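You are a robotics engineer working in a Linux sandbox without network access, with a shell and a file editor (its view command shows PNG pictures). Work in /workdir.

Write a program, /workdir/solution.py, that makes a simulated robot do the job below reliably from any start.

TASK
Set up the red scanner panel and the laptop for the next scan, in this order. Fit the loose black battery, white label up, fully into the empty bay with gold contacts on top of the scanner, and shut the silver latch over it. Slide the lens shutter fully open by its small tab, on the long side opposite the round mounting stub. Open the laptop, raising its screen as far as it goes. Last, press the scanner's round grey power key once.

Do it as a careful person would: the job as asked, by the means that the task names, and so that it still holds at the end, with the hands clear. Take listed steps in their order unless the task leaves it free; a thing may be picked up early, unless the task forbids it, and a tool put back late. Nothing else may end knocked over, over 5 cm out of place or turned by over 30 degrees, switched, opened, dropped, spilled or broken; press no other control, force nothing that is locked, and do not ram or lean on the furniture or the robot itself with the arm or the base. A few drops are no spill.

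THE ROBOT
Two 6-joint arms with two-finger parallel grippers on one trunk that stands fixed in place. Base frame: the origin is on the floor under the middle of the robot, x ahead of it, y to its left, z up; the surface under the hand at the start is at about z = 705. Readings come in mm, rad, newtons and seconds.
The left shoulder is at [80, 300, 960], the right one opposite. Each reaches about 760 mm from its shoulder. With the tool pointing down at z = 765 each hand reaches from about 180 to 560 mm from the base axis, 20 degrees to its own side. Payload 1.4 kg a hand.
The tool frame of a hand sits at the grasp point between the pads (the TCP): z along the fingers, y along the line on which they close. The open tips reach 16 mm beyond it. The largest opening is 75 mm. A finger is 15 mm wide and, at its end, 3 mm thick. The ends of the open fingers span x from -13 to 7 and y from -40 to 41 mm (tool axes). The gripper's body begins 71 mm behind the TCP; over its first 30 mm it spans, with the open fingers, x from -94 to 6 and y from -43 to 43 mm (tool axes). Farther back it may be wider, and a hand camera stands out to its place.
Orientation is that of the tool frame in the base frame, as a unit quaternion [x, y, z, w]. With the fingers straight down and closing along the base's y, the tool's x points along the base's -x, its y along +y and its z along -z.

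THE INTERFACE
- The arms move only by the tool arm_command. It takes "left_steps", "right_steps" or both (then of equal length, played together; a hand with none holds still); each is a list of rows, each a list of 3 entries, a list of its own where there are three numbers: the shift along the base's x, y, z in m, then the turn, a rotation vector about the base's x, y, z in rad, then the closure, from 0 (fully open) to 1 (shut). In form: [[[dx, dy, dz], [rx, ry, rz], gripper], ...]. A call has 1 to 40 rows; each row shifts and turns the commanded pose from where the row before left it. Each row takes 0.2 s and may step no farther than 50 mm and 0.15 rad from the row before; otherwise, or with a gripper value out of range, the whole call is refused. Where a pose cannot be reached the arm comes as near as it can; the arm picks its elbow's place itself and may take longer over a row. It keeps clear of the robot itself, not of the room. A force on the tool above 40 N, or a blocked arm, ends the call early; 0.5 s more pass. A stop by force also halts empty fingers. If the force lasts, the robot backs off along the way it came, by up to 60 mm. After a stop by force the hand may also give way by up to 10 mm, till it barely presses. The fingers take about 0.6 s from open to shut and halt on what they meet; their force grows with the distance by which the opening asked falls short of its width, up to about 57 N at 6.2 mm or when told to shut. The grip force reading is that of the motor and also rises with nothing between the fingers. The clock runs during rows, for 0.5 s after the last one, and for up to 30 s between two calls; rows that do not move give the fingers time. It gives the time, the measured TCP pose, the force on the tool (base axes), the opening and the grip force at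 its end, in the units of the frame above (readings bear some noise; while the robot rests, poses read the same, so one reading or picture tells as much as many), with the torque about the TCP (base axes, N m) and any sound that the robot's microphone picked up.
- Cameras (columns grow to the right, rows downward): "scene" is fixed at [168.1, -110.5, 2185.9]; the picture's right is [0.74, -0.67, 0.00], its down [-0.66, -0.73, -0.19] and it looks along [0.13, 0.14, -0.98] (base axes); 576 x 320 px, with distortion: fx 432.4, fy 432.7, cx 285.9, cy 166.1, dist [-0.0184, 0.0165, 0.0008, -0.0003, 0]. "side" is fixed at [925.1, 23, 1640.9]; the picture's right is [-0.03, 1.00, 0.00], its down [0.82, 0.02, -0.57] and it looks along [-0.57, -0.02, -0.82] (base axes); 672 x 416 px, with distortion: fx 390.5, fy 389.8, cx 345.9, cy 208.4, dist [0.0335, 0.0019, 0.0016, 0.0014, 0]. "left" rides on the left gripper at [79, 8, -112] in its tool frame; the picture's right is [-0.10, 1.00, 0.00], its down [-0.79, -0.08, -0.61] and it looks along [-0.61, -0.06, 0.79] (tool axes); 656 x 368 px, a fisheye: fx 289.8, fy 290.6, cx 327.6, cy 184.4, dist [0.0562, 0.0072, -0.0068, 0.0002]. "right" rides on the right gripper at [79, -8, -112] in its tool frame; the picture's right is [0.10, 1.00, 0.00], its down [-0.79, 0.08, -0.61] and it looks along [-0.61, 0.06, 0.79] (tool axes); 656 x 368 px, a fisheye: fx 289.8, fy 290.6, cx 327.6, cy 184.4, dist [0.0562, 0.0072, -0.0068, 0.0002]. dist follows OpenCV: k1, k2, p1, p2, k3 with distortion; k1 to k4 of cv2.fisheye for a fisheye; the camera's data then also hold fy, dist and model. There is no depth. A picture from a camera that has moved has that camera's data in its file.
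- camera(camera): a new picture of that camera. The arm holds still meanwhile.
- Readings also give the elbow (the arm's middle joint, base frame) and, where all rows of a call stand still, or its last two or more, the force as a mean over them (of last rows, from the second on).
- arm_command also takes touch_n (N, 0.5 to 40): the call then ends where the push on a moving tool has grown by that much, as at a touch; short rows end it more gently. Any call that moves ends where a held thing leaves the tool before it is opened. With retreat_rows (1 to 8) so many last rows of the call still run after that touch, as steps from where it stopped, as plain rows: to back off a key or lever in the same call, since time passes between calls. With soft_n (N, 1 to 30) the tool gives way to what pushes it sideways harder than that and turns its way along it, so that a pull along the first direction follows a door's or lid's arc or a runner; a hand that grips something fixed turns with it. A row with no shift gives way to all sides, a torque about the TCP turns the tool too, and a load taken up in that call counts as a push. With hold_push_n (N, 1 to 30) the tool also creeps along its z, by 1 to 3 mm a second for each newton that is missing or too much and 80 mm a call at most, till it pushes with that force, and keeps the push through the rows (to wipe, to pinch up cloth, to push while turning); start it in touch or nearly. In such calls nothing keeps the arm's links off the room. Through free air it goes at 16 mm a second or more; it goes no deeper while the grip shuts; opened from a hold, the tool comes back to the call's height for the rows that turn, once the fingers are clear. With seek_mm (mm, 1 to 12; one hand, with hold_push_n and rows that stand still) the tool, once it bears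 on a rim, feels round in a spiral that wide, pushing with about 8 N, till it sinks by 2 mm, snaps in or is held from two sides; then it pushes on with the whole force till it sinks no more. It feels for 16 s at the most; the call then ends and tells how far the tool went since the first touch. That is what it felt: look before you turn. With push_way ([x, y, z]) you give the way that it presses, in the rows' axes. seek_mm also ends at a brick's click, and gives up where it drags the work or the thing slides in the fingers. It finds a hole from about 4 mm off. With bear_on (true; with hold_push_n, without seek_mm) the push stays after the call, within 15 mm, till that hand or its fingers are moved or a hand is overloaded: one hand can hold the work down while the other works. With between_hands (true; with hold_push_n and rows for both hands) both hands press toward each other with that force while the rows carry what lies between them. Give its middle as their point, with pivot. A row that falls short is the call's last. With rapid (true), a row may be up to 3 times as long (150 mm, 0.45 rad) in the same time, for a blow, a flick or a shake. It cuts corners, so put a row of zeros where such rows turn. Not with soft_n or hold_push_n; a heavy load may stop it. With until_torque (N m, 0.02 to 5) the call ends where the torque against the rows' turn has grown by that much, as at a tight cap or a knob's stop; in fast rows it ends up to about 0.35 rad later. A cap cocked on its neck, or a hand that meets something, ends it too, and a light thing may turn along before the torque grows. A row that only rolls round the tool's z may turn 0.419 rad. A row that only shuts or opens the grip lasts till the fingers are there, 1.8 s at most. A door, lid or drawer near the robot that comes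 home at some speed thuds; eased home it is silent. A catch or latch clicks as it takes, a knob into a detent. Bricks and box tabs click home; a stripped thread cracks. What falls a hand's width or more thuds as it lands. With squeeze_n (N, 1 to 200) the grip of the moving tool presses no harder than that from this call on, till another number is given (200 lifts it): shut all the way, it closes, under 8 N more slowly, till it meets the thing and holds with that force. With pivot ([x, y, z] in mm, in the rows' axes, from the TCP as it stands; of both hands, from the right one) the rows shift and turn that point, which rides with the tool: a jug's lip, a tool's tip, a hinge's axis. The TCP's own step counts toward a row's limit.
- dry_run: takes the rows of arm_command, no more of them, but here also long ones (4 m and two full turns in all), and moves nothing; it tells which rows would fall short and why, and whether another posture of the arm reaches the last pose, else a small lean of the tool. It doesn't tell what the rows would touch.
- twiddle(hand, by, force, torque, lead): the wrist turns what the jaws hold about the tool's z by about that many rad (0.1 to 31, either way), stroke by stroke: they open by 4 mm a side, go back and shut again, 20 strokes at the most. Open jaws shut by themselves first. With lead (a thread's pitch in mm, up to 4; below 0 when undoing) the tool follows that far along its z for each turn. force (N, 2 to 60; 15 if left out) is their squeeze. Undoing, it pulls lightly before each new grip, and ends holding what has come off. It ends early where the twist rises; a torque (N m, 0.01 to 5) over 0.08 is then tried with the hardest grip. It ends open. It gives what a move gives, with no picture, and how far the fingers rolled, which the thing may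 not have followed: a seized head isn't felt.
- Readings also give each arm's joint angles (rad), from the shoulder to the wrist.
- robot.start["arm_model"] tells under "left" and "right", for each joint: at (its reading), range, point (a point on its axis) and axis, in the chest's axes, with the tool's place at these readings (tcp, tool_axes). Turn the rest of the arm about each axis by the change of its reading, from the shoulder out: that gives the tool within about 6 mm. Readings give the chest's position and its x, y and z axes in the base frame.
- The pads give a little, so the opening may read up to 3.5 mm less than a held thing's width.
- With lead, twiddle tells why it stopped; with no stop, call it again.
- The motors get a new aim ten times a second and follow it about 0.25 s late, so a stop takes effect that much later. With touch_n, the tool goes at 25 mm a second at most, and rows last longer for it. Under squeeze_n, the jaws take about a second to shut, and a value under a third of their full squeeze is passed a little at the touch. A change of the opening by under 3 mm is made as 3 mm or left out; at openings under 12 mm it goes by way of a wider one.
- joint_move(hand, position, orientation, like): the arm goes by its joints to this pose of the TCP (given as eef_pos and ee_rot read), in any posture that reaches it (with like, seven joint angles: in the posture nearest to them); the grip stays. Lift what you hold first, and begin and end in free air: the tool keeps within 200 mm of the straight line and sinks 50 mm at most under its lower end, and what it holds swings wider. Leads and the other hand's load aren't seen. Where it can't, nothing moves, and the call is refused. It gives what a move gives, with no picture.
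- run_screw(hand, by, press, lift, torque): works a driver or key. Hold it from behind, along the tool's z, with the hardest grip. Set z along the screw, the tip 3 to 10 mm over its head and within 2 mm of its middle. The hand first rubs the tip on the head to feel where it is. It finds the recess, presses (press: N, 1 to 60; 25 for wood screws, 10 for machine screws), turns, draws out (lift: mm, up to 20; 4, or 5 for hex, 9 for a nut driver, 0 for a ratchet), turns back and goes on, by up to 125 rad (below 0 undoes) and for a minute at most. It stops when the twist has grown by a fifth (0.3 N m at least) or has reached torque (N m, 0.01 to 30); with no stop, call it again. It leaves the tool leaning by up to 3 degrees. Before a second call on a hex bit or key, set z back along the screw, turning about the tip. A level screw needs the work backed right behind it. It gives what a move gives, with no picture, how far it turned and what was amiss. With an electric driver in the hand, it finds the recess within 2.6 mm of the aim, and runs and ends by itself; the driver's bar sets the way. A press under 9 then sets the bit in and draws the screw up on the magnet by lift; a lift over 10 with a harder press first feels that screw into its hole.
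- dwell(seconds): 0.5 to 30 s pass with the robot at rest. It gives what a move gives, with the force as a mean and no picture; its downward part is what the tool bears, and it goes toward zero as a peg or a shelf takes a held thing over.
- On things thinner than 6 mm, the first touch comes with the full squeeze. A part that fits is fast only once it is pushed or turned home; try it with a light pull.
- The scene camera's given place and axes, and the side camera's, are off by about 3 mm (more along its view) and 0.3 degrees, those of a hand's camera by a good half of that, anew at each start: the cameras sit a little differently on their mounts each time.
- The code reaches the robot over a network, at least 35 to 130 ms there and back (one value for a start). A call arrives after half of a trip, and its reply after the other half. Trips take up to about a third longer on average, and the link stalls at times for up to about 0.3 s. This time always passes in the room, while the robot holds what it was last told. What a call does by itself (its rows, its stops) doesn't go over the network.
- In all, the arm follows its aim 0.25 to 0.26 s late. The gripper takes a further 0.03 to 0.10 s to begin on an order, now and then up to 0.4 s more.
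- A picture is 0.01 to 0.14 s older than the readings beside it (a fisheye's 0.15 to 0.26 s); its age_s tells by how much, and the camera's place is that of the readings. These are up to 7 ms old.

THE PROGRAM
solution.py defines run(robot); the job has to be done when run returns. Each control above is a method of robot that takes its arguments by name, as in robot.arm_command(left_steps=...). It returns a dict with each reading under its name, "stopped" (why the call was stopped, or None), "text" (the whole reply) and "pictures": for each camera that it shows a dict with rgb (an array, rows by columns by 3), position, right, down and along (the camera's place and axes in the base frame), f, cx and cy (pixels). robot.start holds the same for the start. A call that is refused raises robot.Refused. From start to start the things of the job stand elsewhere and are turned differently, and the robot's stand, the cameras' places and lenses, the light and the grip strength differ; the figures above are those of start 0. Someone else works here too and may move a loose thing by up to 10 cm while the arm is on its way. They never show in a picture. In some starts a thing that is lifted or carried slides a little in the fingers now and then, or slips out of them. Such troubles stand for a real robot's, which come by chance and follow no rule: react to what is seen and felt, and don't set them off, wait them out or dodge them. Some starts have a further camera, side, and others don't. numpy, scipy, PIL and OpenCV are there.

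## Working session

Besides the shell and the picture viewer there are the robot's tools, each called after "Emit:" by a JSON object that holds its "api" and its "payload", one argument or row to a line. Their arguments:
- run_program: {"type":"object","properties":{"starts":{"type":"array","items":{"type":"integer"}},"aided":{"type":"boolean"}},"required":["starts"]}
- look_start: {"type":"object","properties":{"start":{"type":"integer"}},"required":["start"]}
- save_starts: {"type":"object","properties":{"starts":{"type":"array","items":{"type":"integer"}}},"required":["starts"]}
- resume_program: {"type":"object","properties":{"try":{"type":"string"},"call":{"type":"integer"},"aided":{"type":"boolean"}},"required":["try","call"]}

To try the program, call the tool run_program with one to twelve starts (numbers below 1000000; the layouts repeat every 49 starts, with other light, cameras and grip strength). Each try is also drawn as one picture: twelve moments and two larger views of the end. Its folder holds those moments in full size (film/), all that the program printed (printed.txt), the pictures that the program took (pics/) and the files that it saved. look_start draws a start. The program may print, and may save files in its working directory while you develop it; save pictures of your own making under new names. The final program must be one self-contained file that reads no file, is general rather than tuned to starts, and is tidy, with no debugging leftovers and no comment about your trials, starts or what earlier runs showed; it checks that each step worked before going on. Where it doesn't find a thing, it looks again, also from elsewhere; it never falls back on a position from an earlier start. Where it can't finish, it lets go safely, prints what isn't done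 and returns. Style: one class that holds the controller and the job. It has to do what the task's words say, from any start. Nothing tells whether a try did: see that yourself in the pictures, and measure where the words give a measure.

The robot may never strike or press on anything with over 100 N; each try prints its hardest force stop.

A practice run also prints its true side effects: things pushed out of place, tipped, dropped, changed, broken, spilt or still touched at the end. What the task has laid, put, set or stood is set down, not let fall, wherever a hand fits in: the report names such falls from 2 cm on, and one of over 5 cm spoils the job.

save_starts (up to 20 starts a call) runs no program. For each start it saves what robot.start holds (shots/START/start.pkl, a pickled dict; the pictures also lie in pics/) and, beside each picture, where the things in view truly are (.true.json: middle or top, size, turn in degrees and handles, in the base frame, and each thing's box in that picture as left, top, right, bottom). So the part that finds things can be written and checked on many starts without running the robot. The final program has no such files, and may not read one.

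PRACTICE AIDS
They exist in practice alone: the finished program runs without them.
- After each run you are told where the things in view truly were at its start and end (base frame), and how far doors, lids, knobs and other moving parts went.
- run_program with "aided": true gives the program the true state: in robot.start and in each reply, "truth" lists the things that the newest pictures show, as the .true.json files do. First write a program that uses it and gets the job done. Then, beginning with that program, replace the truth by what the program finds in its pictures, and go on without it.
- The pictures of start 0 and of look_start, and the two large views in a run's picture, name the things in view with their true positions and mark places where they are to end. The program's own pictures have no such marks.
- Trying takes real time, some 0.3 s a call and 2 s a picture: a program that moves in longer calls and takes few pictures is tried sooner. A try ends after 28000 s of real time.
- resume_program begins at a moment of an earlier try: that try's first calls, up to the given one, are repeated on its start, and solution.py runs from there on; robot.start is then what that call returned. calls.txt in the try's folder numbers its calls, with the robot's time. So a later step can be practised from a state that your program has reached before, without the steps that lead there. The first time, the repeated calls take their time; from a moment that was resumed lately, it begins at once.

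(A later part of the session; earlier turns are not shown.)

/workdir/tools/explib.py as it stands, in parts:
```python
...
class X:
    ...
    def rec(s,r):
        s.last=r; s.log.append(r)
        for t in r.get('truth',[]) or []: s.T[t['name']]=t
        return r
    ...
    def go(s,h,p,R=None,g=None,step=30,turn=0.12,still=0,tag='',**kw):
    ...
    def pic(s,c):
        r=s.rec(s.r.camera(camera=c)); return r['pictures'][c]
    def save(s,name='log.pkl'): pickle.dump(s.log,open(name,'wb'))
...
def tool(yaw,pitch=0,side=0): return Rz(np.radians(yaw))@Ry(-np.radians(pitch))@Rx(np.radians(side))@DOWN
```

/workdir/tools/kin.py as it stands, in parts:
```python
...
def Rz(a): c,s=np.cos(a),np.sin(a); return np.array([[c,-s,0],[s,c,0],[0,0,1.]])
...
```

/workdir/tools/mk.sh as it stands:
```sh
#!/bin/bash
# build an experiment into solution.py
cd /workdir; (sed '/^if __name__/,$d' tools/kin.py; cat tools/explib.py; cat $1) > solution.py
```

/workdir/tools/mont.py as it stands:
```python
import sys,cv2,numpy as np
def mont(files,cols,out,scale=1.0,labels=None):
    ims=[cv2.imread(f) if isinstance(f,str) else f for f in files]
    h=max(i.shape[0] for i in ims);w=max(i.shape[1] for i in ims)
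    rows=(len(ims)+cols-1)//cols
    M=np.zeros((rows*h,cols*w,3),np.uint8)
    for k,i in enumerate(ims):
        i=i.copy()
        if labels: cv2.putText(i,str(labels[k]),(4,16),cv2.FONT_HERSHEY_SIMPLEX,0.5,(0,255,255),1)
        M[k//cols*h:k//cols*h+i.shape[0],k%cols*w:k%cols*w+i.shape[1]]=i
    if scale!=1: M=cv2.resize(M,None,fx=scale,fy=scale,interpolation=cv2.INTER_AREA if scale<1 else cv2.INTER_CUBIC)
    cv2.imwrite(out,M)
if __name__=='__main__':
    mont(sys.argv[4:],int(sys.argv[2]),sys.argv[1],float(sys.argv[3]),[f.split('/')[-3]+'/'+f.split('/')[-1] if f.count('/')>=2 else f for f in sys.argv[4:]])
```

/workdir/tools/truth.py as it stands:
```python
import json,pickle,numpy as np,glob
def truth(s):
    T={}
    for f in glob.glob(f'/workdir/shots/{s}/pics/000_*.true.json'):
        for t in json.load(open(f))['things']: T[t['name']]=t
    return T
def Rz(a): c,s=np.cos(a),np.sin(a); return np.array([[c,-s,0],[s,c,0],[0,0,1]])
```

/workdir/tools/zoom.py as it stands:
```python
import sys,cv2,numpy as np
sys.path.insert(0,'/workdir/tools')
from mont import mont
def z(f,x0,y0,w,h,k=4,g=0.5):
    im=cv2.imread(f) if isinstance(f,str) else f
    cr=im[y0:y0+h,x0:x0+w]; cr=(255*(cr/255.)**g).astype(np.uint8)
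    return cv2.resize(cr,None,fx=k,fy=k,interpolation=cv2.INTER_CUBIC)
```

Emit:
{"api": "run_program", "payload": {
  "starts": [0],
  "aided": true
}}

```text
start 0: the program crashed; ended at 17 s after 21 calls; force stops 0; side effects: laptop was pushed out of place; laptop lid is still touched; picture: runs/006_start0/film.png
truly, at the start (base frame, mm): red scanner panel middle [337.0, -48.0, 755.0], turned -78.0 degrees; battery latch middle [386.0, -25.0, 811.0], turned to 90.0 degrees (shut 0.0, open 90.0); lens shutter middle [350.0, -174.0, 742.0], slid to 0.0 (shut 0.0, open 34.0); laptop lid middle [737.0, 140.0, 815.0], turned to 30.0 degrees (shut 0.0, open 110.0); scanner power key middle [209.0, -35.0, 775.0], slid to -0.0 (shut 0.0, open 2.0); battery pack middle [300.0, 200.0, 720.0], turned -90.0 degrees; scanner scan key middle [248.0, -27.0, 775.0], slid to -0.0 (shut 0.0, open 2.0); laptop space key middle [698.0, 196.0, 738.0], slid to -0.0 (shut 0.0, open 2.0); laptop middle [714.0, 168.0, 725.0], turned -87.0 degrees; laptop escape key middle [788.0, 316.0, 738.0], slid to -0.0 (shut 0.0, open 2.0); laptop cord middle [616.0, 431.0, 540.0]; laptop enter key middle [742.0, 60.0, 738.0], slid to -0.0 (shut 0.0, open 2.0)
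truly, at the end (base frame, mm): red scanner panel middle [337.0, -48.0, 755.0], turned -78.0 degrees; battery latch middle [386.0, -25.0, 811.0], turned to 90.0 degrees (shut 0.0, open 90.0); lens shutter middle [350.0, -174.0, 742.0], slid to 0.0 (shut 0.0, open 34.0); laptop lid middle [684.0, 154.0, 815.0], turned to 30.2 degrees (shut 0.0, open 110.0); scanner power key middle [209.0, -35.0, 775.0], slid to -0.0 (shut 0.0, open 2.0); laptop space key middle [635.0, 201.0, 738.0], slid to -0.0 (shut 0.0, open 2.0); laptop escape key middle [698.0, 337.0, 738.0], slid to -0.0 (shut 0.0, open 2.0); laptop middle [656.0, 178.0, 725.0], turned -76.0 degrees; laptop enter key middle [705.0, 77.0, 738.0], slid to -0.0 (shut 0.0, open 2.0); battery pack middle [300.0, 200.0, 720.0], turned -90.0 degrees; scanner scan key middle [248.0, -27.0, 775.0], slid to -0.0 (shut 0.0, open 2.0); laptop cord middle [569.0, 422.0, 541.0]
truly, parts that move: battery latch turns from 0 (shut) to 90 (open) degrees: 90 at the start, 90 to 90 on the way, 90 at the end; lens shutter slides from 0 (shut) to 34 (open) mm: 0 at the start, 0 to 0 on the way, 0 at the end; laptop lid turns from 0 (shut) to 110 (open) degrees: 30 at the start, 29.2 to 30.2 on the way, 30.2 at the end; scanner power key slides from 0 (shut) to 2 (open) mm: -0 at the start, -0 to -0 on the way, -0 at the end; scanner scan key slides from 0 (shut) to 2 (open) mm: -0 at the start, -0 to -0 on the way, -0 at the end; laptop space key slides from 0 (shut) to 2 (open) mm: -0 at the start, -0 to -0 on the way, -0 at the end; laptop escape key slides from 0 (shut) to 2 (open) mm: -0 at the start, -0 to -0 on the way, -0 at the end; laptop enter key slides from 0 (shut) to 2 (open) mm: -0 at the start, -0 to -0 on the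 way, -0 at the end
 ] F [-0.2, 1.6, 0.8] T [-0.04, 0.11, -0.07] w 74.9 0.0 stop None
 left t 5.3 pos [575.5 291.  901.1] err [-1.4 -0.4  1.1] rot [0.1 0.2 0.2] F [-1.6, -1.6, 1.8] T [-0.01, 0.13, 0.11] w 74.9 0.1 stop None
 left t 6.9 pos [628.4 292.9 874.1] err [-0.4 -1.1  4.1] rot [-0.1 -0.4  0.2] F [-6.6, 0.2, 0.9] T [-0.03, 0.02, 0.01] w 74.9 0.1 stop None
 left t 8.9 pos [628.8 292.8 873.7] err [ 0.  -1.2  3.7] rot [-1.3 -0.3  0.5] F [-5.4, 0.4, 1.2] T [-0.27, -0.37, -0.02] w 11.8 56.8 stop None
     lid 30.0 laptop [714.0, 168.0, 725.0] -87.0 0 sc [337.0, -48.0, 755.0] -78.0
 left t 10.3 pos [624.9 290.8 872.6] err [11.1 -2.4 -9.4] rot [-1.9 -1.4  0.2] F [20.9, -3.1, -11.4] T [0.23, -0.46, 0.85] w 11.8 56.9 stop None
     lid 29.2 laptop [713.0, 169.0, 725.0] -87.0 0 sc [337.0, -48.0, 755.0] -78.0
 left t 11.7 pos [606.8 288.2 874.8] err [  8.   -4.3 -19.2] rot [-3.4 -0.2 -0. ] F [17.4, -1.9, -12.6] T [-0.05, -0.63, 0.66] w 12.2 56.6 stop None
     lid 29.7 laptop [699.0, 171.0, 725.0] -84.0 0 sc [337.0, -48.0, 755.0] -78.0
 left t 12.9 pos [592.5 286.8 875.9] err [  8.7  -4.9 -18.1] rot [-4.4 -0.1  0. ] F [17.8, -1.3, -12.6] T [-0.17, -0.48, 0.72] w 12.2 57.5 stop None
     lid 30.0 laptop [689.0, 172.0, 725.0] -82.0 0 sc [337.0, -48.0, 755.0] -78.0
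 left t 14.1 pos [577.3 285.1 876.4] err [  8.5  -5.9 -17.6] rot [-5.2 -0.1  0.2] F [17.9, -1.7, -13.9] T [-0.22, -0.59, 0.8] w 12.2 57.0 stop None
     lid 30.1 laptop [677.0, 174.0, 725.0] -80.0 0 sc [337.0, -48.0, 755.0] -78.0
 left t 15.3 pos [562.4 283.2 876.6] err [  8.5  -7.  -17.4] rot [-6.1 -0.   0.5] F [18.0, -2.0, -13.1] T [-0.42, -0.38, 0.79] w 12.2 57.5 stop None
     lid 30.2 laptop [667.0, 176.0, 725.0] -78.0 0 sc [337.0, -48.0, 755.0] -78.0
 left t 16.5 pos [547.3 281.5 876.4] err [  8.4  -8.  -17.6] rot [-7.   0.   0.5] F [17.4, -2.3, -14.2] T [-0.57, -0.37, 0.76] w 12.2 57.1 stop None
     lid 30.2 laptop [656.0, 178.0, 725.0] -76.0 0 sc [337.0, -48.0, 755.0] -78.0
Traceback (most recent call last):
  File "solution.py", line 87, in run
    p,_=x.pose(h)
        ~~~~~~^^^
  File "solution.py", line 42, in pose
    def pose(s,h): return np.array(s.last[h+'_eef_pos']),Rot.from_quat(s.last[h+'_ee_rot']).as_matrix()
                                   ~~~~~~^^^^^^^^^^^^^^
KeyError: 'left_eef_pos'
```

```bash
cd /workdir; sed -i "s/        s.last=r; s.log.append(r)/        s.last=r if 't' in r else s.last; r['readings']={k:v for k,v in s.last.items() if k not in ('pictures','truth','readings')}; s.log.append(r)/" tools/explib.py; tools/mk.sh exp/e3.py
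```

```text
(no output)
```

Emit:
{"api": "run_program", "payload": {
  "starts": [0],
  "aided": true
}}

```text
start 0: the program ran to its end; ended at 69 s after 72 calls; force stops 0; side effects: laptop was pushed out of place; picture: runs/007_start0/film.png
truly, at the start (base frame, mm): red scanner panel middle [337.0, -48.0, 755.0], turned -78.0 degrees; battery latch middle [386.0, -25.0, 811.0], turned to 90.0 degrees (shut 0.0, open 90.0); lens shutter middle [350.0, -174.0, 742.0], slid to 0.0 (shut 0.0, open 34.0); laptop lid middle [737.0, 140.0, 815.0], turned to 30.0 degrees (shut 0.0, open 110.0); scanner power key middle [209.0, -35.0, 775.0], slid to -0.0 (shut 0.0, open 2.0); battery pack middle [300.0, 200.0, 720.0], turned -90.0 degrees; scanner scan key middle [248.0, -27.0, 775.0], slid to -0.0 (shut 0.0, open 2.0); laptop space key middle [698.0, 196.0, 738.0], slid to -0.0 (shut 0.0, open 2.0); laptop middle [714.0, 168.0, 725.0], turned -87.0 degrees; laptop escape key middle [788.0, 316.0, 738.0], slid to -0.0 (shut 0.0, open 2.0); laptop cord middle [616.0, 431.0, 540.0]; laptop enter key middle [742.0, 60.0, 738.0], slid to -0.0 (shut 0.0, open 2.0)
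truly, at the end (base frame, mm): red scanner panel middle [335.0, -36.0, 755.0], turned -78.0 degrees; battery latch middle [387.0, -13.0, 811.0], turned to 84.5 degrees (shut 0.0, open 90.0); lens shutter middle [349.0, -162.0, 742.0], slid to 0.0 (shut 0.0, open 34.0); laptop lid middle [861.0, 198.0, 865.0], turned to 117.0 degrees (shut 0.0, open 110.0); scanner power key middle [208.0, -23.0, 775.0], slid to -0.0 (shut 0.0, open 2.0); battery pack middle [320.0, 237.0, 720.0], turned -100.0 degrees; scanner scan key middle [247.0, -15.0, 775.0], slid to -0.0 (shut 0.0, open 2.0); laptop space key middle [637.0, 203.0, 738.0], slid to -0.0 (shut 0.0, open 2.0); laptop middle [658.0, 180.0, 725.0], turned -76.0 degrees
truly, parts that move: battery latch turns from 0 (shut) to 90 (open) degrees: 90 at the start, 84.2 to 90 on the way, 84.5 at the end; lens shutter slides from 0 (shut) to 34 (open) mm: 0 at the start, 0 to 0 on the way, 0 at the end; laptop lid turns from 0 (shut) to 110 (open) degrees: 30 at the start, 29.2 to 117 on the way, 117 at the end; scanner power key slides from 0 (shut) to 2 (open) mm: -0 at the start, -0 to -0 on the way, -0 at the end; scanner scan key slides from 0 (shut) to 2 (open) mm: -0 at the start, -0 to -0 on the way, -0 at the end; laptop space key slides from 0 (shut) to 2 (open) mm: -0 at the start, -0 to -0 on the way, -0 at the end; laptop escape key slides from 0 (shut) to 2 (open) mm: -0 at the start, -0 to -0 on the way, -0 at the end; laptop enter key slides from 0 (shut) to 2 (open) mm: -0 at the start, -0 to -0 on the way, -0 at the end
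879. ] err [0.1 2.  4. ] rot [-0.3 -0.4  0.1] F [-3.6, 4.4, -1.2] T [0.0, -0.07, 0.03] w 74.9 0.0 stop None
 left t 50.6 pos [324.   42.3 781.9] err [ 5.3  4.2 36.9] rot [ 1.3 -1.9  0.7] F [-6.6, 5.0, 16.4] T [-0.62, -0.78, -0.01] w 74.6 0.0 stop None
 left t 52.8 pos [338.3  43.1 768.6] err [19.6  5.  23.6] rot [ 0.7 -4.6  1.3] F [0.3, 3.3, 10.1] T [-0.27, -0.07, 0.11] w 0.0 43.8 stop None
 left t 54.5 pos [331.4  51.8 760.3] err [ 17.9 -10.7  15.3] rot [-1.4 -4.5 -0.1] F [2.7, -3.7, 6.5] T [-0.05, 0.01, 0.07] w 0.0 43.7 stop None
     lid 117.0 laptop [658.0, 180.0, 725.0] -76.0 0 sc [337.0, -48.0, 755.0] -78.0
 left t 56.2 pos [332.2  57.9 754. ] err [ 23.9 -29.1   9. ] rot [-5.3 -5.8 -0.4] F [2.8, -6.7, 1.6] T [0.18, -0.02, 0.11] w 0.0 43.8 stop None
     lid 117.0 laptop [658.0, 180.0, 725.0] -76.0 0 sc [337.0, -48.0, 755.0] -78.0
 left t 57.8 pos [332.7  58.4 754.4] err [ 29.6 -53.    9.4] rot [-10.   -6.7  -1.2] F [2.5, -9.8, 1.4] T [0.26, -0.04, 0.14] w 0.0 43.3 stop None
     lid 117.0 laptop [658.0, 180.0, 725.0] -76.0 0 sc [337.0, -48.0, 755.0] -78.0
 left t 59.4 pos [334.   61.2 756.7] err [ 36.1 -74.7  11.7] rot [-15.   -7.8  -2.1] F [2.0, -15.0, -0.9] T [0.22, -0.02, 0.16] w 0.0 44.4 stop None
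     lid 117.0 laptop [658.0, 180.0, 725.0] -76.0 0 sc [337.0, -46.0, 755.0] -78.0
 left t 61.0 pos [335.1  72.8 759.5] err [ 42.4 -87.5  14.5] rot [-17.6  -8.7  -3.2] F [0.5, -16.3, -0.1] T [0.11, -0.11, 0.16] w 0.0 43.4 stop None
     lid 117.0 laptop [658.0, 180.0, 725.0] -76.0 0 sc [336.0, -39.0, 755.0] -78.0
 left t 62.5 pos [288.1 177.4 744.3] err [ 0.6 -7.4 -0.7] rot [-1.3 -0.1 -0.2] F [3.2, -4.5, -2.8] T [-0.02, 0.11, 0.01] w 0.0 44.1 stop None
     lid 117.0 laptop [658.0, 180.0, 725.0] -76.0 0 sc [335.0, -36.0, 755.0] -78.0
 left t 64.3 pos [281.5 204.  744. ] err [-0.8 -5.3 -1. ] rot [-0.9  0.3 -0.1] F [1.8, -3.1, -2.6] T [0.0, 0.02, 0.06] w 0.0 43.5 stop None
     lid 117.0 laptop [658.0, 180.0, 725.0] -76.0 0 sc [335.0, -36.0, 755.0] -78.0
 left t 65.4 pos [280.6 203.6 744.1] err [-0.9 -0.4  0.1] rot [-0.   0.2 -0. ] F [-0.2, 0.2, -1.1] T [0.0, -0.03, 0.01] w 0.0 43.4 stop None
 left t 67.2 pos [279.8 202.6 744.3] err [-1.7 -1.4  0.3] rot [-0.3  0.4 -0.1] F [0.7, -0.3, -0.6] T [-0.01, 0.04, 0.03] w 74.9 0.2 stop None
 left t 68.8 pos [279.5 204.6 872.4] err [-2.   0.6 -1.6] rot [-0.3  1.1  0. ] F [0.2, -0.2, -2.7] T [-0.05, -0.06, -0.01] w 74.9 0.0 stop None
     lid 117.0 laptop [658.0, 180.0, 725.0] -76.0 0 sc [335.0, -36.0, 755.0] -78.0
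```

```bash
cd /workdir; sed -n 18,48p runs/007_start0/printed.txt | cut -c1-150; cd runs/007_start0/pics; python3 ../../../tools/mont.py /workdir/v/a.png 3 1 $(ls *left.png *right.png *side.png| grep -v 000_ | sort)
```

```text
 left t 18.0 pos [548.3 281.1 874.4] err [ 0.3 -0.1 -2.2] rot [-6.5 -0.1  1.3] F [-3.3, 1.5, 3.6] T [-1.04, -0.38, -0.03] w 12.2 57.0 stop None
 left t 19.8 pos [549.  281.2 879.3] err [1.  0.  2.7] rot [-1.  -0.2 -0.2] F [-2.4, 0.3, 1.4] T [-0.11, -0.01, -0.04] w 74.9 0.2 stop None
     lid 30.2 laptop [656.0, 178.0, 725.0] -76.0 0 sc [337.0, -48.0, 755.0] -78.0
 left t 21.0 pos [499.6 277.7 907. ] err [ 3.5 -0.8  0.4] rot [-0.2 -0.1 -0.3] F [5.1, -0.8, -2.5] T [-0.04, -0.14, -0.14] w 74.9 0.0 stop None
 left t 24.2 pos [466.  252.8 872.9] err [ 2.  -2.3  4.3] rot [ 0.4 -0.3 -0.4] F [-1.7, 1.0, 3.9] T [0.05, 0.11, -0.05] w 0.0 44.0 stop None
 left t 26.1 pos [531.7 274.9 837.6] err [-2.  -1.4  1.8] rot [-0.1  0.2  0.2] F [-2.5, -1.0, 3.8] T [0.02, 0.06, 0.04] w 0.0 44.0 stop None
45 left t 28.8 pos [554.6 282.2 857.7] err [-29.1  -6.5 -54.9] rot [ 0.1  9.8 -0.7] F [-15.8, -1.5, -6.1] T [-0.01, -0.67, 0.1] w 0.0 43.6 stop None
     lid 35.3 laptop [658.0, 180.0, 725.0] -76.0 0 sc [337.0, -48.0, 755.0] -78.0
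60 left t 31.0 pos [615.4 292.7 911.2] err [-15.5  -7.7 -37.3] rot [-0.2  7.1 -0.7] F [-11.8, -2.2, 2.1] T [0.01, -0.13, 0.12] w 0.0 43.6 stop None
     lid 51.7 laptop [658.0, 180.0, 725.0] -76.0 0 sc [337.0, -48.0, 755.0] -78.0
75 left t 33.2 pos [687.  306.8 930.4] err [-7.7 -9.4 -7.8] rot [-0.3  1.9 -1.3] F [-15.0, -0.3, 2.2] T [0.02, -0.1, -0.04] w 0.0 43.9 stop None
     lid 72.2 laptop [658.0, 180.0, 725.0] -76.0 0 sc [337.0, -48.0, 755.0] -78.0
90 left t 35.2 pos [740.4 319.8 941.5] err [-4.6 -8.8 -3.5] rot [-0.3  1.  -1.1] F [-14.2, -1.5, 1.4] T [-0.02, -0.17, 0.0] w 0.0 44.1 stop None
     lid 88.5 laptop [658.0, 180.0, 725.0] -76.0 0 sc [337.0, -48.0, 755.0] -78.0
100 left t 37.0 pos [774.7 328.3 938.2] err [ 1.1 -7.4 25.8] rot [-0.1 -3.  -0.9] F [-11.3, -2.2, 4.8] T [-0.03, 0.05, 0.03] w 0.0 44.2 stop None
     lid 99.4 laptop [658.0, 180.0, 725.0] -76.0 0 sc [337.0, -48.0, 755.0] -78.0
108 left t 38.4 pos [797.  333.7 933.3] err [ 1.  -7.5 26.6] rot [-0.  -3.4 -0.6] F [-14.7, -1.4, 3.7] T [-0.03, -0.1, 0.02] w 0.0 43.7 stop None
     lid 106.7 laptop [658.0, 180.0, 725.0] -76.0 0 sc [337.0, -48.0, 755.0] -78.0
114 left t 39.5 pos [814.6 338.3 927.3] err [ 2.5 -6.9 27. ] rot [-0.  -3.5 -0.6] F [-16.5, -1.2, 4.1] T [0.01, -0.08, 0.04] w 0.0 43.8 stop None
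     lid 112.7 laptop [658.0, 180.0, 725.0] -76.0 0 sc [337.0, -48.0, 755.0] -78.0
118 left t 40.8 pos [825.3 340.7 922.9] err [ 2.9 -7.1 27.8] rot [-0.  -3.6 -0.8] F [-12.5, -2.3, 2.7] T [0.01, -0.08, 0.03] w 0.0 43.5 stop None
     lid 116.4 laptop [658.0, 180.0, 725.0] -76.0 0 sc [337.0, -48.0, 755.0] -78.0
 left t 44.1 pos [482.9 291.3 953.4] err [2.9 1.3 3.4] rot [ 0.2 -0.6 -0. ] F [4.8, 0.9, -1.9] T [-0.01, -0.09, -0.11] w 74.9 0.0 stop None
     lid 117.0 laptop [658.0, 180.0, 725.0] -76.0 0 sc [337.0, -48.0, 755.0] -78.0
 left t 48.0 pos [318.8  40.1 879. ] err [0.1 2.  4. ] rot [-0.3 -0.4  0.1] F [-3.6, 4.4, -1.2] T [0.0, -0.07, 0.03] w 74.9 0.0 stop None
 left t 50.6 pos [324.   42.3 781.9] err [ 5.3  4.2 36.9] rot [ 1.3 -1.9  0.7] F [-6.6, 5.0, 16.4] T [-0.62, -0.78, -0.01] w 74.6 0.0 stop None
 left t 52.8 pos [338.3  43.1 768.6] err [19.6  5.  23.6] rot [ 0.7 -4.6  1.3] F [0.3, 3.3, 10.1] T [-0.27, -0.07, 0.11] w 0.0 43.8 stop None
 left t 54.5 pos [331.4  51.8 760.3] err [ 17.9 -10.7  15.3] rot [-1.4 -4.5 -0.1] F [2.7, -3.7, 6.5] T [-0.05, 0.01, 0.07] w 0.0 43.7 stop None
     lid 117.0 laptop [658.0, 180.0, 725.0] -76.0 0 sc [337.0, -48.0, 755.0] -78.0
 left t 56.2 pos [332.2  57.9 754. ] err [ 23.9 -29.1   9. ] rot [-5.3 -5.8 -0.4] F [2.8, -6.7, 1.6] T [0.18, -0.02, 0.11] w 0.0 43.8 stop None
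     lid 117.0 laptop [658.0, 180.0, 725.0] -76.0 0 sc [337.0, -48.0, 755.0] -78.0
```

View /workdir/v/a.png

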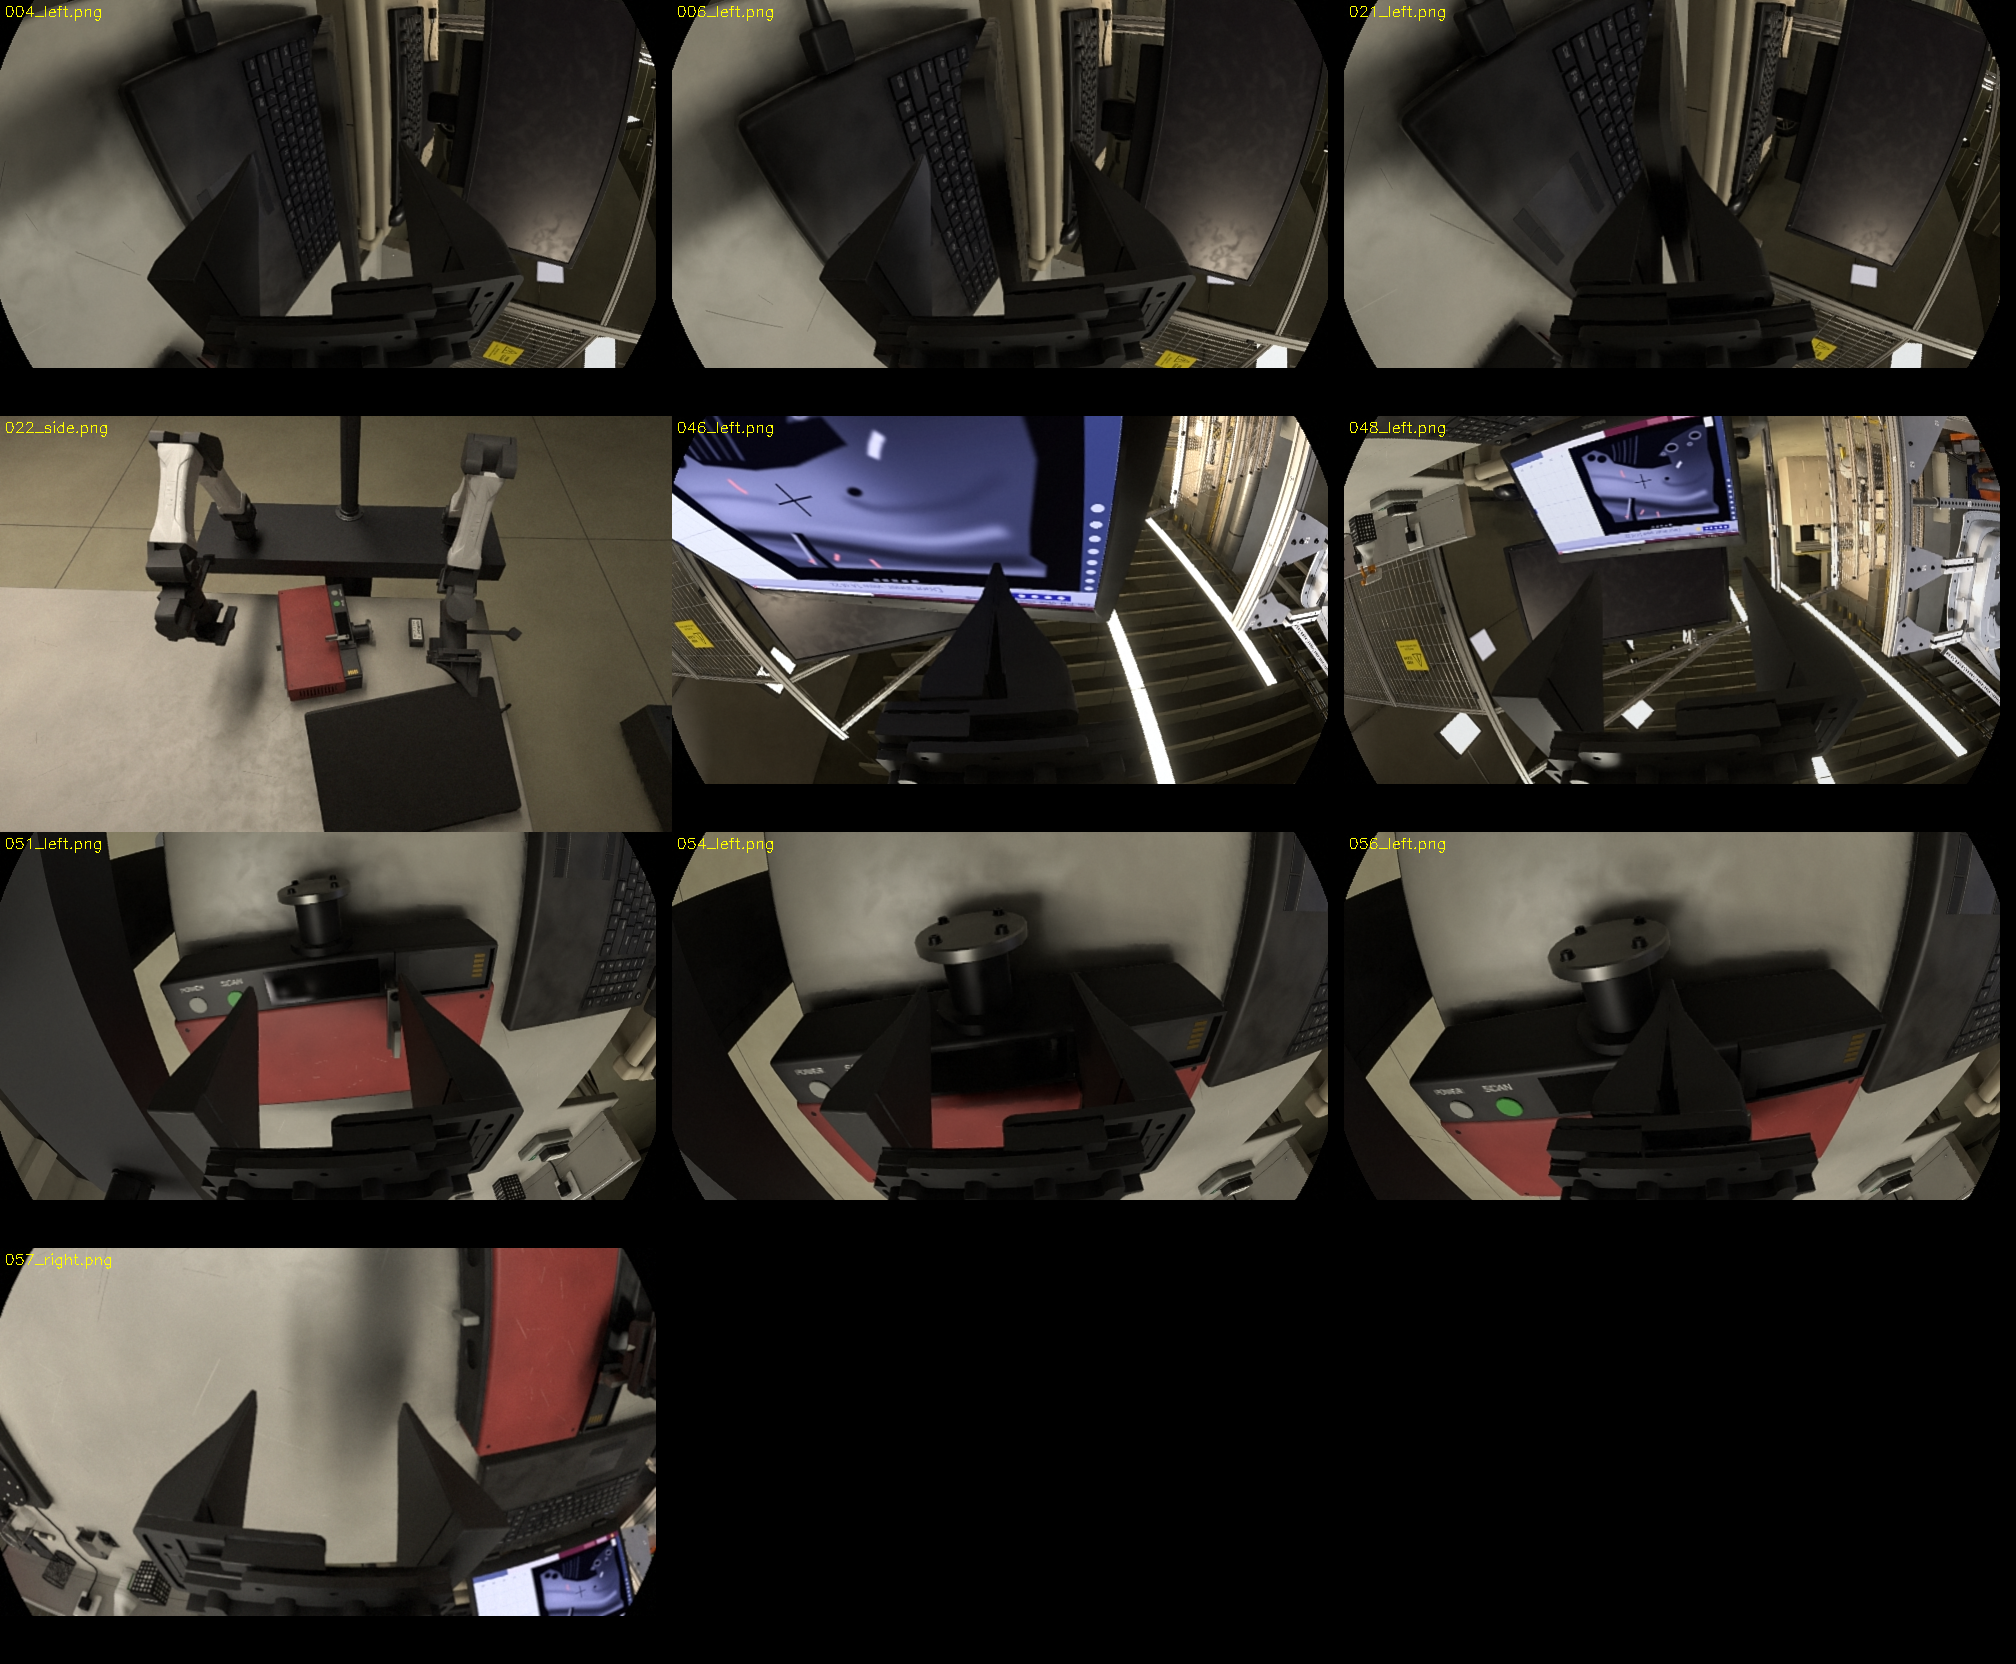

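```bash
cd /workdir; cat > exp/e4.py <<'E'
def run(robot):
    x=X(robot)
    h='left'
    up=np.array([0,0,1.])
    def fr():
        lid=x.T['laptop lid']; piv=np.array(lid['pivot']); ax=np.array(lid['axis']); ax/=np.linalg.norm(ax); return piv,ax,np.array([ax[1],-ax[0],0])
    def st(tag=''):
        x.pic('scene'); print('   ',tag,'lid',x.T['laptop lid']['now'],'laptop',x.T['laptop']['centre'],x.T['laptop']['yaw'],x.T['laptop']['tilt'],'sc',x.T['red scanner panel']['centre'],x.T['red scanner panel']['yaw'])
    piv,ax,n=fr()
    def tip(r,a,y=150): a=np.radians(a); return piv+ax*y-n*r*np.cos(a)+up*r*np.sin(a)
    def at(p,pitch,yaw=45,**kw):
        R=tool(yaw,pitch); return x.go(h,p-R[:,2]*16,R,**kw)
    x.go(h,[380,330,950],tool(20,10))
    at(tip(330,30),45,g=1); x.pic(h)
    at(tip(300,20),55); x.pic(h)
    at(tip(240,22),65,step=15); x.pic(h)
    for a,pitch in [(45,80),(60,90),(75,90),(90,90),(100,90),(108,90),(114,90),(120,90),(126,90),(132,90),(138,90),(144,90)]:
        at(tip(235 if a<70 else 200 if a<115 else 180,a),pitch,step=10,tag=str(a)); 
        if a>=100: st()
    x.pic(h)
    at(tip(230,60),80); x.pic(h); st()
    x.go(h,[300,450,950],tool(45,30)); x.pic(h)
    h='right'
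    sc=x.T['red scanner panel']; S=Rz(np.radians(sc['yaw'])); c=np.array([sc['centre'][0],sc['centre'][1],705])
    x.go(h,[330,-150,880],tool(30,20),g=1); x.pic(h)
    at(c+S@[150,130,120],35); x.pic(h)
    at(c+S@[150,130,50],35); x.pic(h)
    for k in range(1,7):
        at(c+S@[150-35*k,130+8*k,50],45,step=8); st()
    at(c+S@[100,180,150],35); st()
    x.save()
E
tools/mk.sh exp/e4.py
```

```text
(no output)
```

Emit:
{"api": "run_program", "payload": {
  "starts": [14],
  "aided": true
}}

```text
start 14: the program ran to its end; ended at 49 s after 53 calls; force stops 2, the hardest at 40 N; side effects: scanner was pushed out of place; picture: runs/008_start14/film.png
truly, at the start (base frame, mm): red scanner panel middle [427.0, 122.0, 755.0], turned -136.0 degrees; battery latch middle [472.0, 93.0, 811.0], turned to 90.0 degrees (shut 0.0, open 90.0); lens shutter middle [328.0, 44.0, 742.0], slid to 0.0 (shut 0.0, open 34.0); laptop lid middle [563.0, 549.0, 815.0], turned to 30.0 degrees (shut 0.0, open 110.0); scanner power key middle [371.0, 237.0, 775.0], slid to -0.0 (shut 0.0, open 2.0); scanner scan key middle [398.0, 209.0, 775.0], slid to -0.0 (shut 0.0, open 2.0); battery pack middle [212.0, 283.0, 720.0], turned -45.0 degrees; laptop space key middle [497.0, 561.0, 738.0], slid to -0.0 (shut 0.0, open 2.0); laptop middle [527.0, 553.0, 725.0], turned -42.0 degrees; laptop enter key middle [624.0, 496.0, 738.0], slid to -0.0 (shut 0.0, open 2.0); laptop escape key middle [475.0, 710.0, 738.0], slid to -0.0 (shut 0.0, open 2.0)
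truly, at the end (base frame, mm): red scanner panel middle [463.0, 188.0, 755.0], turned -107.0 degrees; battery latch middle [517.0, 184.0, 811.0], turned to 90.0 degrees (shut 0.0, open 90.0); lens shutter middle [414.0, 72.0, 742.0], slid to 0.0 (shut 0.0, open 34.0); laptop lid middle [704.0, 701.0, 848.0], turned to 130.0 degrees (shut 0.0, open 110.0); scanner power key middle [358.0, 261.0, 775.0], slid to -0.0 (shut 0.0, open 2.0); scanner scan key middle [397.0, 250.0, 775.0], slid to -0.0 (shut 0.0, open 2.0); battery pack middle [212.0, 283.0, 720.0], turned -45.0 degrees; laptop space key middle [497.0, 565.0, 738.0], slid to -0.0 (shut 0.0, open 2.0); laptop middle [528.0, 556.0, 725.0], turned -43.0 degrees; laptop escape key middle [477.0, 714.0, 738.0], slid to -0.0 (shut 0.0, open 2.0); laptop enter key middle [624.0, 498.0, 738.0], slid to -0.0 (shut 0.0, open 2.0)
truly, parts that move: battery latch turns from 0 (shut) to 90 (open) degrees: 90 at the start, 90 to 90 on the way, 90 at the end; lens shutter slides from 0 (shut) to 34 (open) mm: 0 at the start, 0 to 0 on the way, 0 at the end; laptop lid turns from 0 (shut) to 110 (open) degrees: 30 at the start, 30 to 130 on the way, 130 at the end; scanner power key slides from 0 (shut) to 2 (open) mm: -0 at the start, -0 to -0 on the way, -0 at the end; scanner scan key slides from 0 (shut) to 2 (open) mm: -0 at the start, -0 to -0 on the way, -0 at the end; laptop space key slides from 0 (shut) to 2 (open) mm: -0 at the start, -0 to -0 on the way, -0 at the end; laptop enter key slides from 0 (shut) to 2 (open) mm: -0 at the start, -0 to -0 on the way, -0 at the end; laptop escape key slides from 0 (shut) to 2 (open) mm: -0 at the start, -0 to -0 on the way, -0 at the end
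6.4] rot [-0.   0.4  0.2] F [3.9, 4.6, -3.4] T [0.12, -0.08, -0.07] w 0.0 0.0 stop None
     lid 130.0 laptop [528.0, 556.0, 725.0] -43.0 0 sc [427.0, 122.0, 755.0] -136.0
 left t 30.7 pos [297.4 451.3 940. ] err [ -2.6   1.3 -10. ] rot [-0.5  1.6 -0. ] F [0.5, 1.2, -2.9] T [0.02, -0.1, -0.04] w 0.0 0.0 stop None
 right t 32.6 pos [ 330.5 -149.4  877.9] err [ 0.5  0.6 -2.1] rot [-0.1  0.6  0.4] F [3.2, -0.2, -0.2] T [0.0, 0.09, 0.1] w 0.0 40.6 stop None
 right t 34.0 pos [399.5 -86.3 840.3] err [-3.4 -4.1  2.2] rot [-0.4  0.4 -0.6] F [-3.5, -1.0, 1.9] T [-0.09, 0.08, -0.05] w 0.0 40.8 stop None
 right t 35.3 pos [406.8 -81.8 773.4] err [3.9 0.4 5.3] rot [ 0.  -0.3 -0.4] F [0.2, 0.4, 1.5] T [-0.06, 0.05, -0.05] w 0.0 40.6 stop None
 right t 37.0 pos [424.2 -70.4 763.4] err [-7.9 -5.2 -2.9] rot [-1.4  1.5 -0.1] F [-2.2, -1.8, 3.4] T [-0.08, 0.08, 0.04] w 0.0 40.8 stop None
     lid 130.0 laptop [528.0, 556.0, 725.0] -43.0 0 sc [427.0, 122.0, 755.0] -136.0
 right t 38.4 pos [421.8 -72.4 751.8] err [-41.1 -25.8 -14.5] rot [-3.9  5.7 -0.4] F [0.1, -0.4, 0.1] T [-0.07, 0.08, -0.04] w 0.0 0.1 stop stopped in row 5 (right hand): the force on the tool passed its limit at 40 N (the readings are from after the stop); the commanded pose is now the measured one
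     lid 130.0 laptop [528.0, 556.0, 725.0] -43.0 0 sc [427.0, 122.0, 755.0] -136.0
 right t 41.3 pos [467.  -47.4 752.2] err [-26.6 -19.4 -14.1] rot [-3.5  6.  -0.3] F [-15.3, -10.6, 8.9] T [0.33, -0.43, 0.04] w 0.0 0.4 stop None
     lid 130.0 laptop [528.0, 556.0, 725.0] -43.0 0 sc [442.0, 142.0, 755.0] -127.0
 right t 43.0 pos [496.3 -28.  753.1] err [-28.  -18.5 -13.2] rot [-3.4  6.5  0.1] F [-9.0, -7.3, 5.7] T [0.26, -0.21, 0.15] w 0.0 0.4 stop None
     lid 130.0 laptop [528.0, 556.0, 725.0] -43.0 0 sc [450.0, 157.0, 755.0] -121.0
 right t 44.7 pos [525.9  -5.6 753.2] err [-29.2 -14.7 -13.1] rot [-3.   6.4  0.8] F [-15.5, -10.3, 6.4] T [0.3, -0.4, 0.12] w 0.3 0.8 stop None
     lid 130.0 laptop [528.0, 556.0, 725.0] -43.0 0 sc [456.0, 174.0, 755.0] -114.0
 right t 46.4 pos [566.   15.2 756.8] err [-19.8 -12.4  -9.5] rot [-2.4  5.2  0.5] F [-13.3, -9.4, 7.1] T [0.05, -0.03, 0.13] w 0.0 0.2 stop None
     lid 130.0 laptop [528.0, 556.0, 725.0] -43.0 0 sc [463.0, 188.0, 755.0] -107.0
 right t 48.4 pos [479.4 -81.4 866.6] err [ 5.8  2.  -1.5] rot [ 0.5 -1.  -0.1] F [-2.1, -0.1, -0.2] T [0.06, -0.09, -0.08] w 0.0 0.1 stop None
     lid 130.0 laptop [528.0, 556.0, 725.0] -43.0 0 sc [463.0, 188.0, 755.0] -107.0
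```

```bash
cd /workdir; sed -n 1,28p runs/008_start14/printed.txt | cut -c1-165; cd runs/008_start14/pics; python3 ../../../tools/mont.py /workdir/v/a.png 3 0.8 $(ls *left.png *right.png | grep -v 000_ | sort)
```

```text
 left t 1.4 pos [383.8 329.  948.5] err [ 3.8 -1.  -1.5] rot [-0.  -0.4 -0.5] F [7.7, -0.1, 1.6] T [0.0, -0.08, -0.03] w 74.9 0.1 stop None
 left t 3.4 pos [332.9 516.6 920.7] err [ 1.9  0.8 -0.6] rot [-0.   0.2  0.4] F [4.3, 2.5, 2.4] T [-0.09, 0.1, 0.07] w 0.0 38.6 stop None
 left t 4.6 pos [335.  519.1 860.4] err [2.7 1.7 3.6] rot [ 0.3 -0.5 -0. ] F [2.1, 3.0, 1.2] T [-0.07, 0.09, -0.06] w 0.0 38.3 stop None
 left t 6.1 pos [369.7 557.3 840.1] err [-1.5 -3.2 -1.6] rot [-0.3  0.3 -0.1] F [-2.3, -3.2, 3.4] T [-0.09, 0.09, 0.03] w 0.0 38.4 stop None
45 left t 8.9 pos [384.8 574.3 860.6] err [-23.3 -27.1 -53.3] rot [-7.4  8.6 -0.9] F [-10.5, -10.6, -0.5] T [0.24, -0.34, 0.03] w 0.0 37.8 stop None
60 left t 10.7 pos [429.2 621.9 902.4] err [-11.4 -15.4 -46.1] rot [-5.9  6.7 -0.7] F [-6.3, -7.4, -1.5] T [0.16, -0.17, 0.02] w 0.0 38.2 stop None
75 left t 12.7 pos [479.  675.9 919.2] err [ -5.7 -10.1 -19. ] rot [-2.8  2.7 -0.5] F [-10.2, -9.6, 2.0] T [0.04, -0.13, -0.04] w 0.0 38.1 stop None
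90 left t 14.5 pos [517.1 717.3 931.4] err [ -2.4  -7.1 -13.6] rot [-2.1  1.8 -0.7] F [-8.4, -9.3, 1.2] T [0.08, -0.2, -0.01] w 0.0 38.4 stop None
100 left t 15.9 pos [540.9 742.8 930.4] err [ -1.9  -7.3 -11.6] rot [-1.8  1.6 -0.5] F [-8.4, -9.4, 1.2] T [0.02, -0.09, 0.03] w 0.0 38.1 stop None
     lid 98.8 laptop [527.0, 553.0, 725.0] -42.0 0 sc [427.0, 122.0, 755.0] -136.0
108 left t 17.1 pos [559.4 763.  924.9] err [ -1.6  -7.2 -10.3] rot [-1.6  1.4 -0.6] F [-8.0, -8.1, 0.7] T [0.02, -0.1, 0.03] w 0.0 38.2 stop None
     lid 107.9 laptop [527.0, 553.0, 725.0] -42.0 0 sc [427.0, 122.0, 755.0] -136.0
114 left t 18.4 pos [573.7 778.5 917.6] err [ -0.4  -6.2 -10.1] rot [-1.6  1.3 -0.5] F [-9.5, -10.2, 2.3] T [-0.01, -0.08, 0.01] w 0.0 38.9 stop None
     lid 115.0 laptop [527.0, 553.0, 725.0] -42.0 0 sc [427.0, 122.0, 755.0] -136.0
120 left t 19.6 pos [581.4 787.4 910.5] err [ 1.5 -3.7  9.6] rot [ 0.1 -0.5 -0.4] F [-11.2, -11.1, 4.8] T [-0.09, 0.02, 0.02] w 0.0 38.0 stop None
     lid 119.4 laptop [527.0, 553.0, 725.0] -42.0 0 sc [427.0, 122.0, 755.0] -136.0
126 left t 20.7 pos [593.1 799.5 900.5] err [ 2.6 -3.3  9.9] rot [ 0.5 -1.  -0.4] F [-10.4, -9.7, 3.6] T [0.05, -0.09, 0.05] w 0.0 38.3 stop None
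     lid 125.5 laptop [527.0, 553.0, 725.0] -42.0 0 sc [427.0, 122.0, 755.0] -136.0
132 left t 21.8 pos [602.5 810.1 890.2] err [ 2.2 -3.5 11.4] rot [ 0.5 -0.8 -0.4] F [-17.3, -15.9, 5.1] T [-0.09, 0.03, 0.02] w 0.0 37.9 stop None
     lid 130.0 laptop [527.0, 554.0, 727.0] -42.0 1 sc [427.0, 122.0, 755.0] -136.0
138 left t 23.2 pos [618.9 821.  914.3] err [ 9.6 -2.5 48.9] rot [ 4.5 -5.3 -1.2] F [2.5, 1.9, -0.9] T [0.13, -0.05, -0.05] w 0.0 0.0 stop stopped in row 2 (left han
     lid 130.0 laptop [528.0, 556.0, 725.0] -43.0 0 sc [427.0, 122.0, 755.0] -136.0
144 left t 25.8 pos [627.6 834.1 939.6] err [10.4  1.8 88.8] rot [ 8.1 -8.6 -0.5] F [-2.0, -1.8, 1.3] T [0.08, -0.08, 0.0] w 0.0 0.0 stop stopped in row 7 (left hand
     lid 130.0 laptop [528.0, 556.0, 725.0] -43.0 0 sc [427.0, 122.0, 755.0] -136.0
 left t 28.4 pos [441.8 644.2 940.6] err [-0.7  4.9 -6.4] rot [-0.   0.4  0.2] F [3.9, 4.6, -3.4] T [0.12, -0.08, -0.07] w 0.0 0.0 stop None
     lid 130.0 laptop [528.0, 556.0, 725.0] -43.0 0 sc [427.0, 122.0, 755.0] -136.0
 left t 30.7 pos [297.4 451.3 940. ] err [ -2.6   1.3 -10. ] rot [-0.5  1.6 -0. ] F [0.5, 1.2, -2.9] T [0.02, -0.1, -0.04] w 0.0 0.0 stop None
 right t 32.6 pos [ 330.5 -149.4  877.9] err [ 0.5  0.6 -2.1] rot [-0.1  0.6  0.4] F [3.2, -0.2, -0.2] T [0.0, 0.09, 0.1] w 0.0 40.6 stop None
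```

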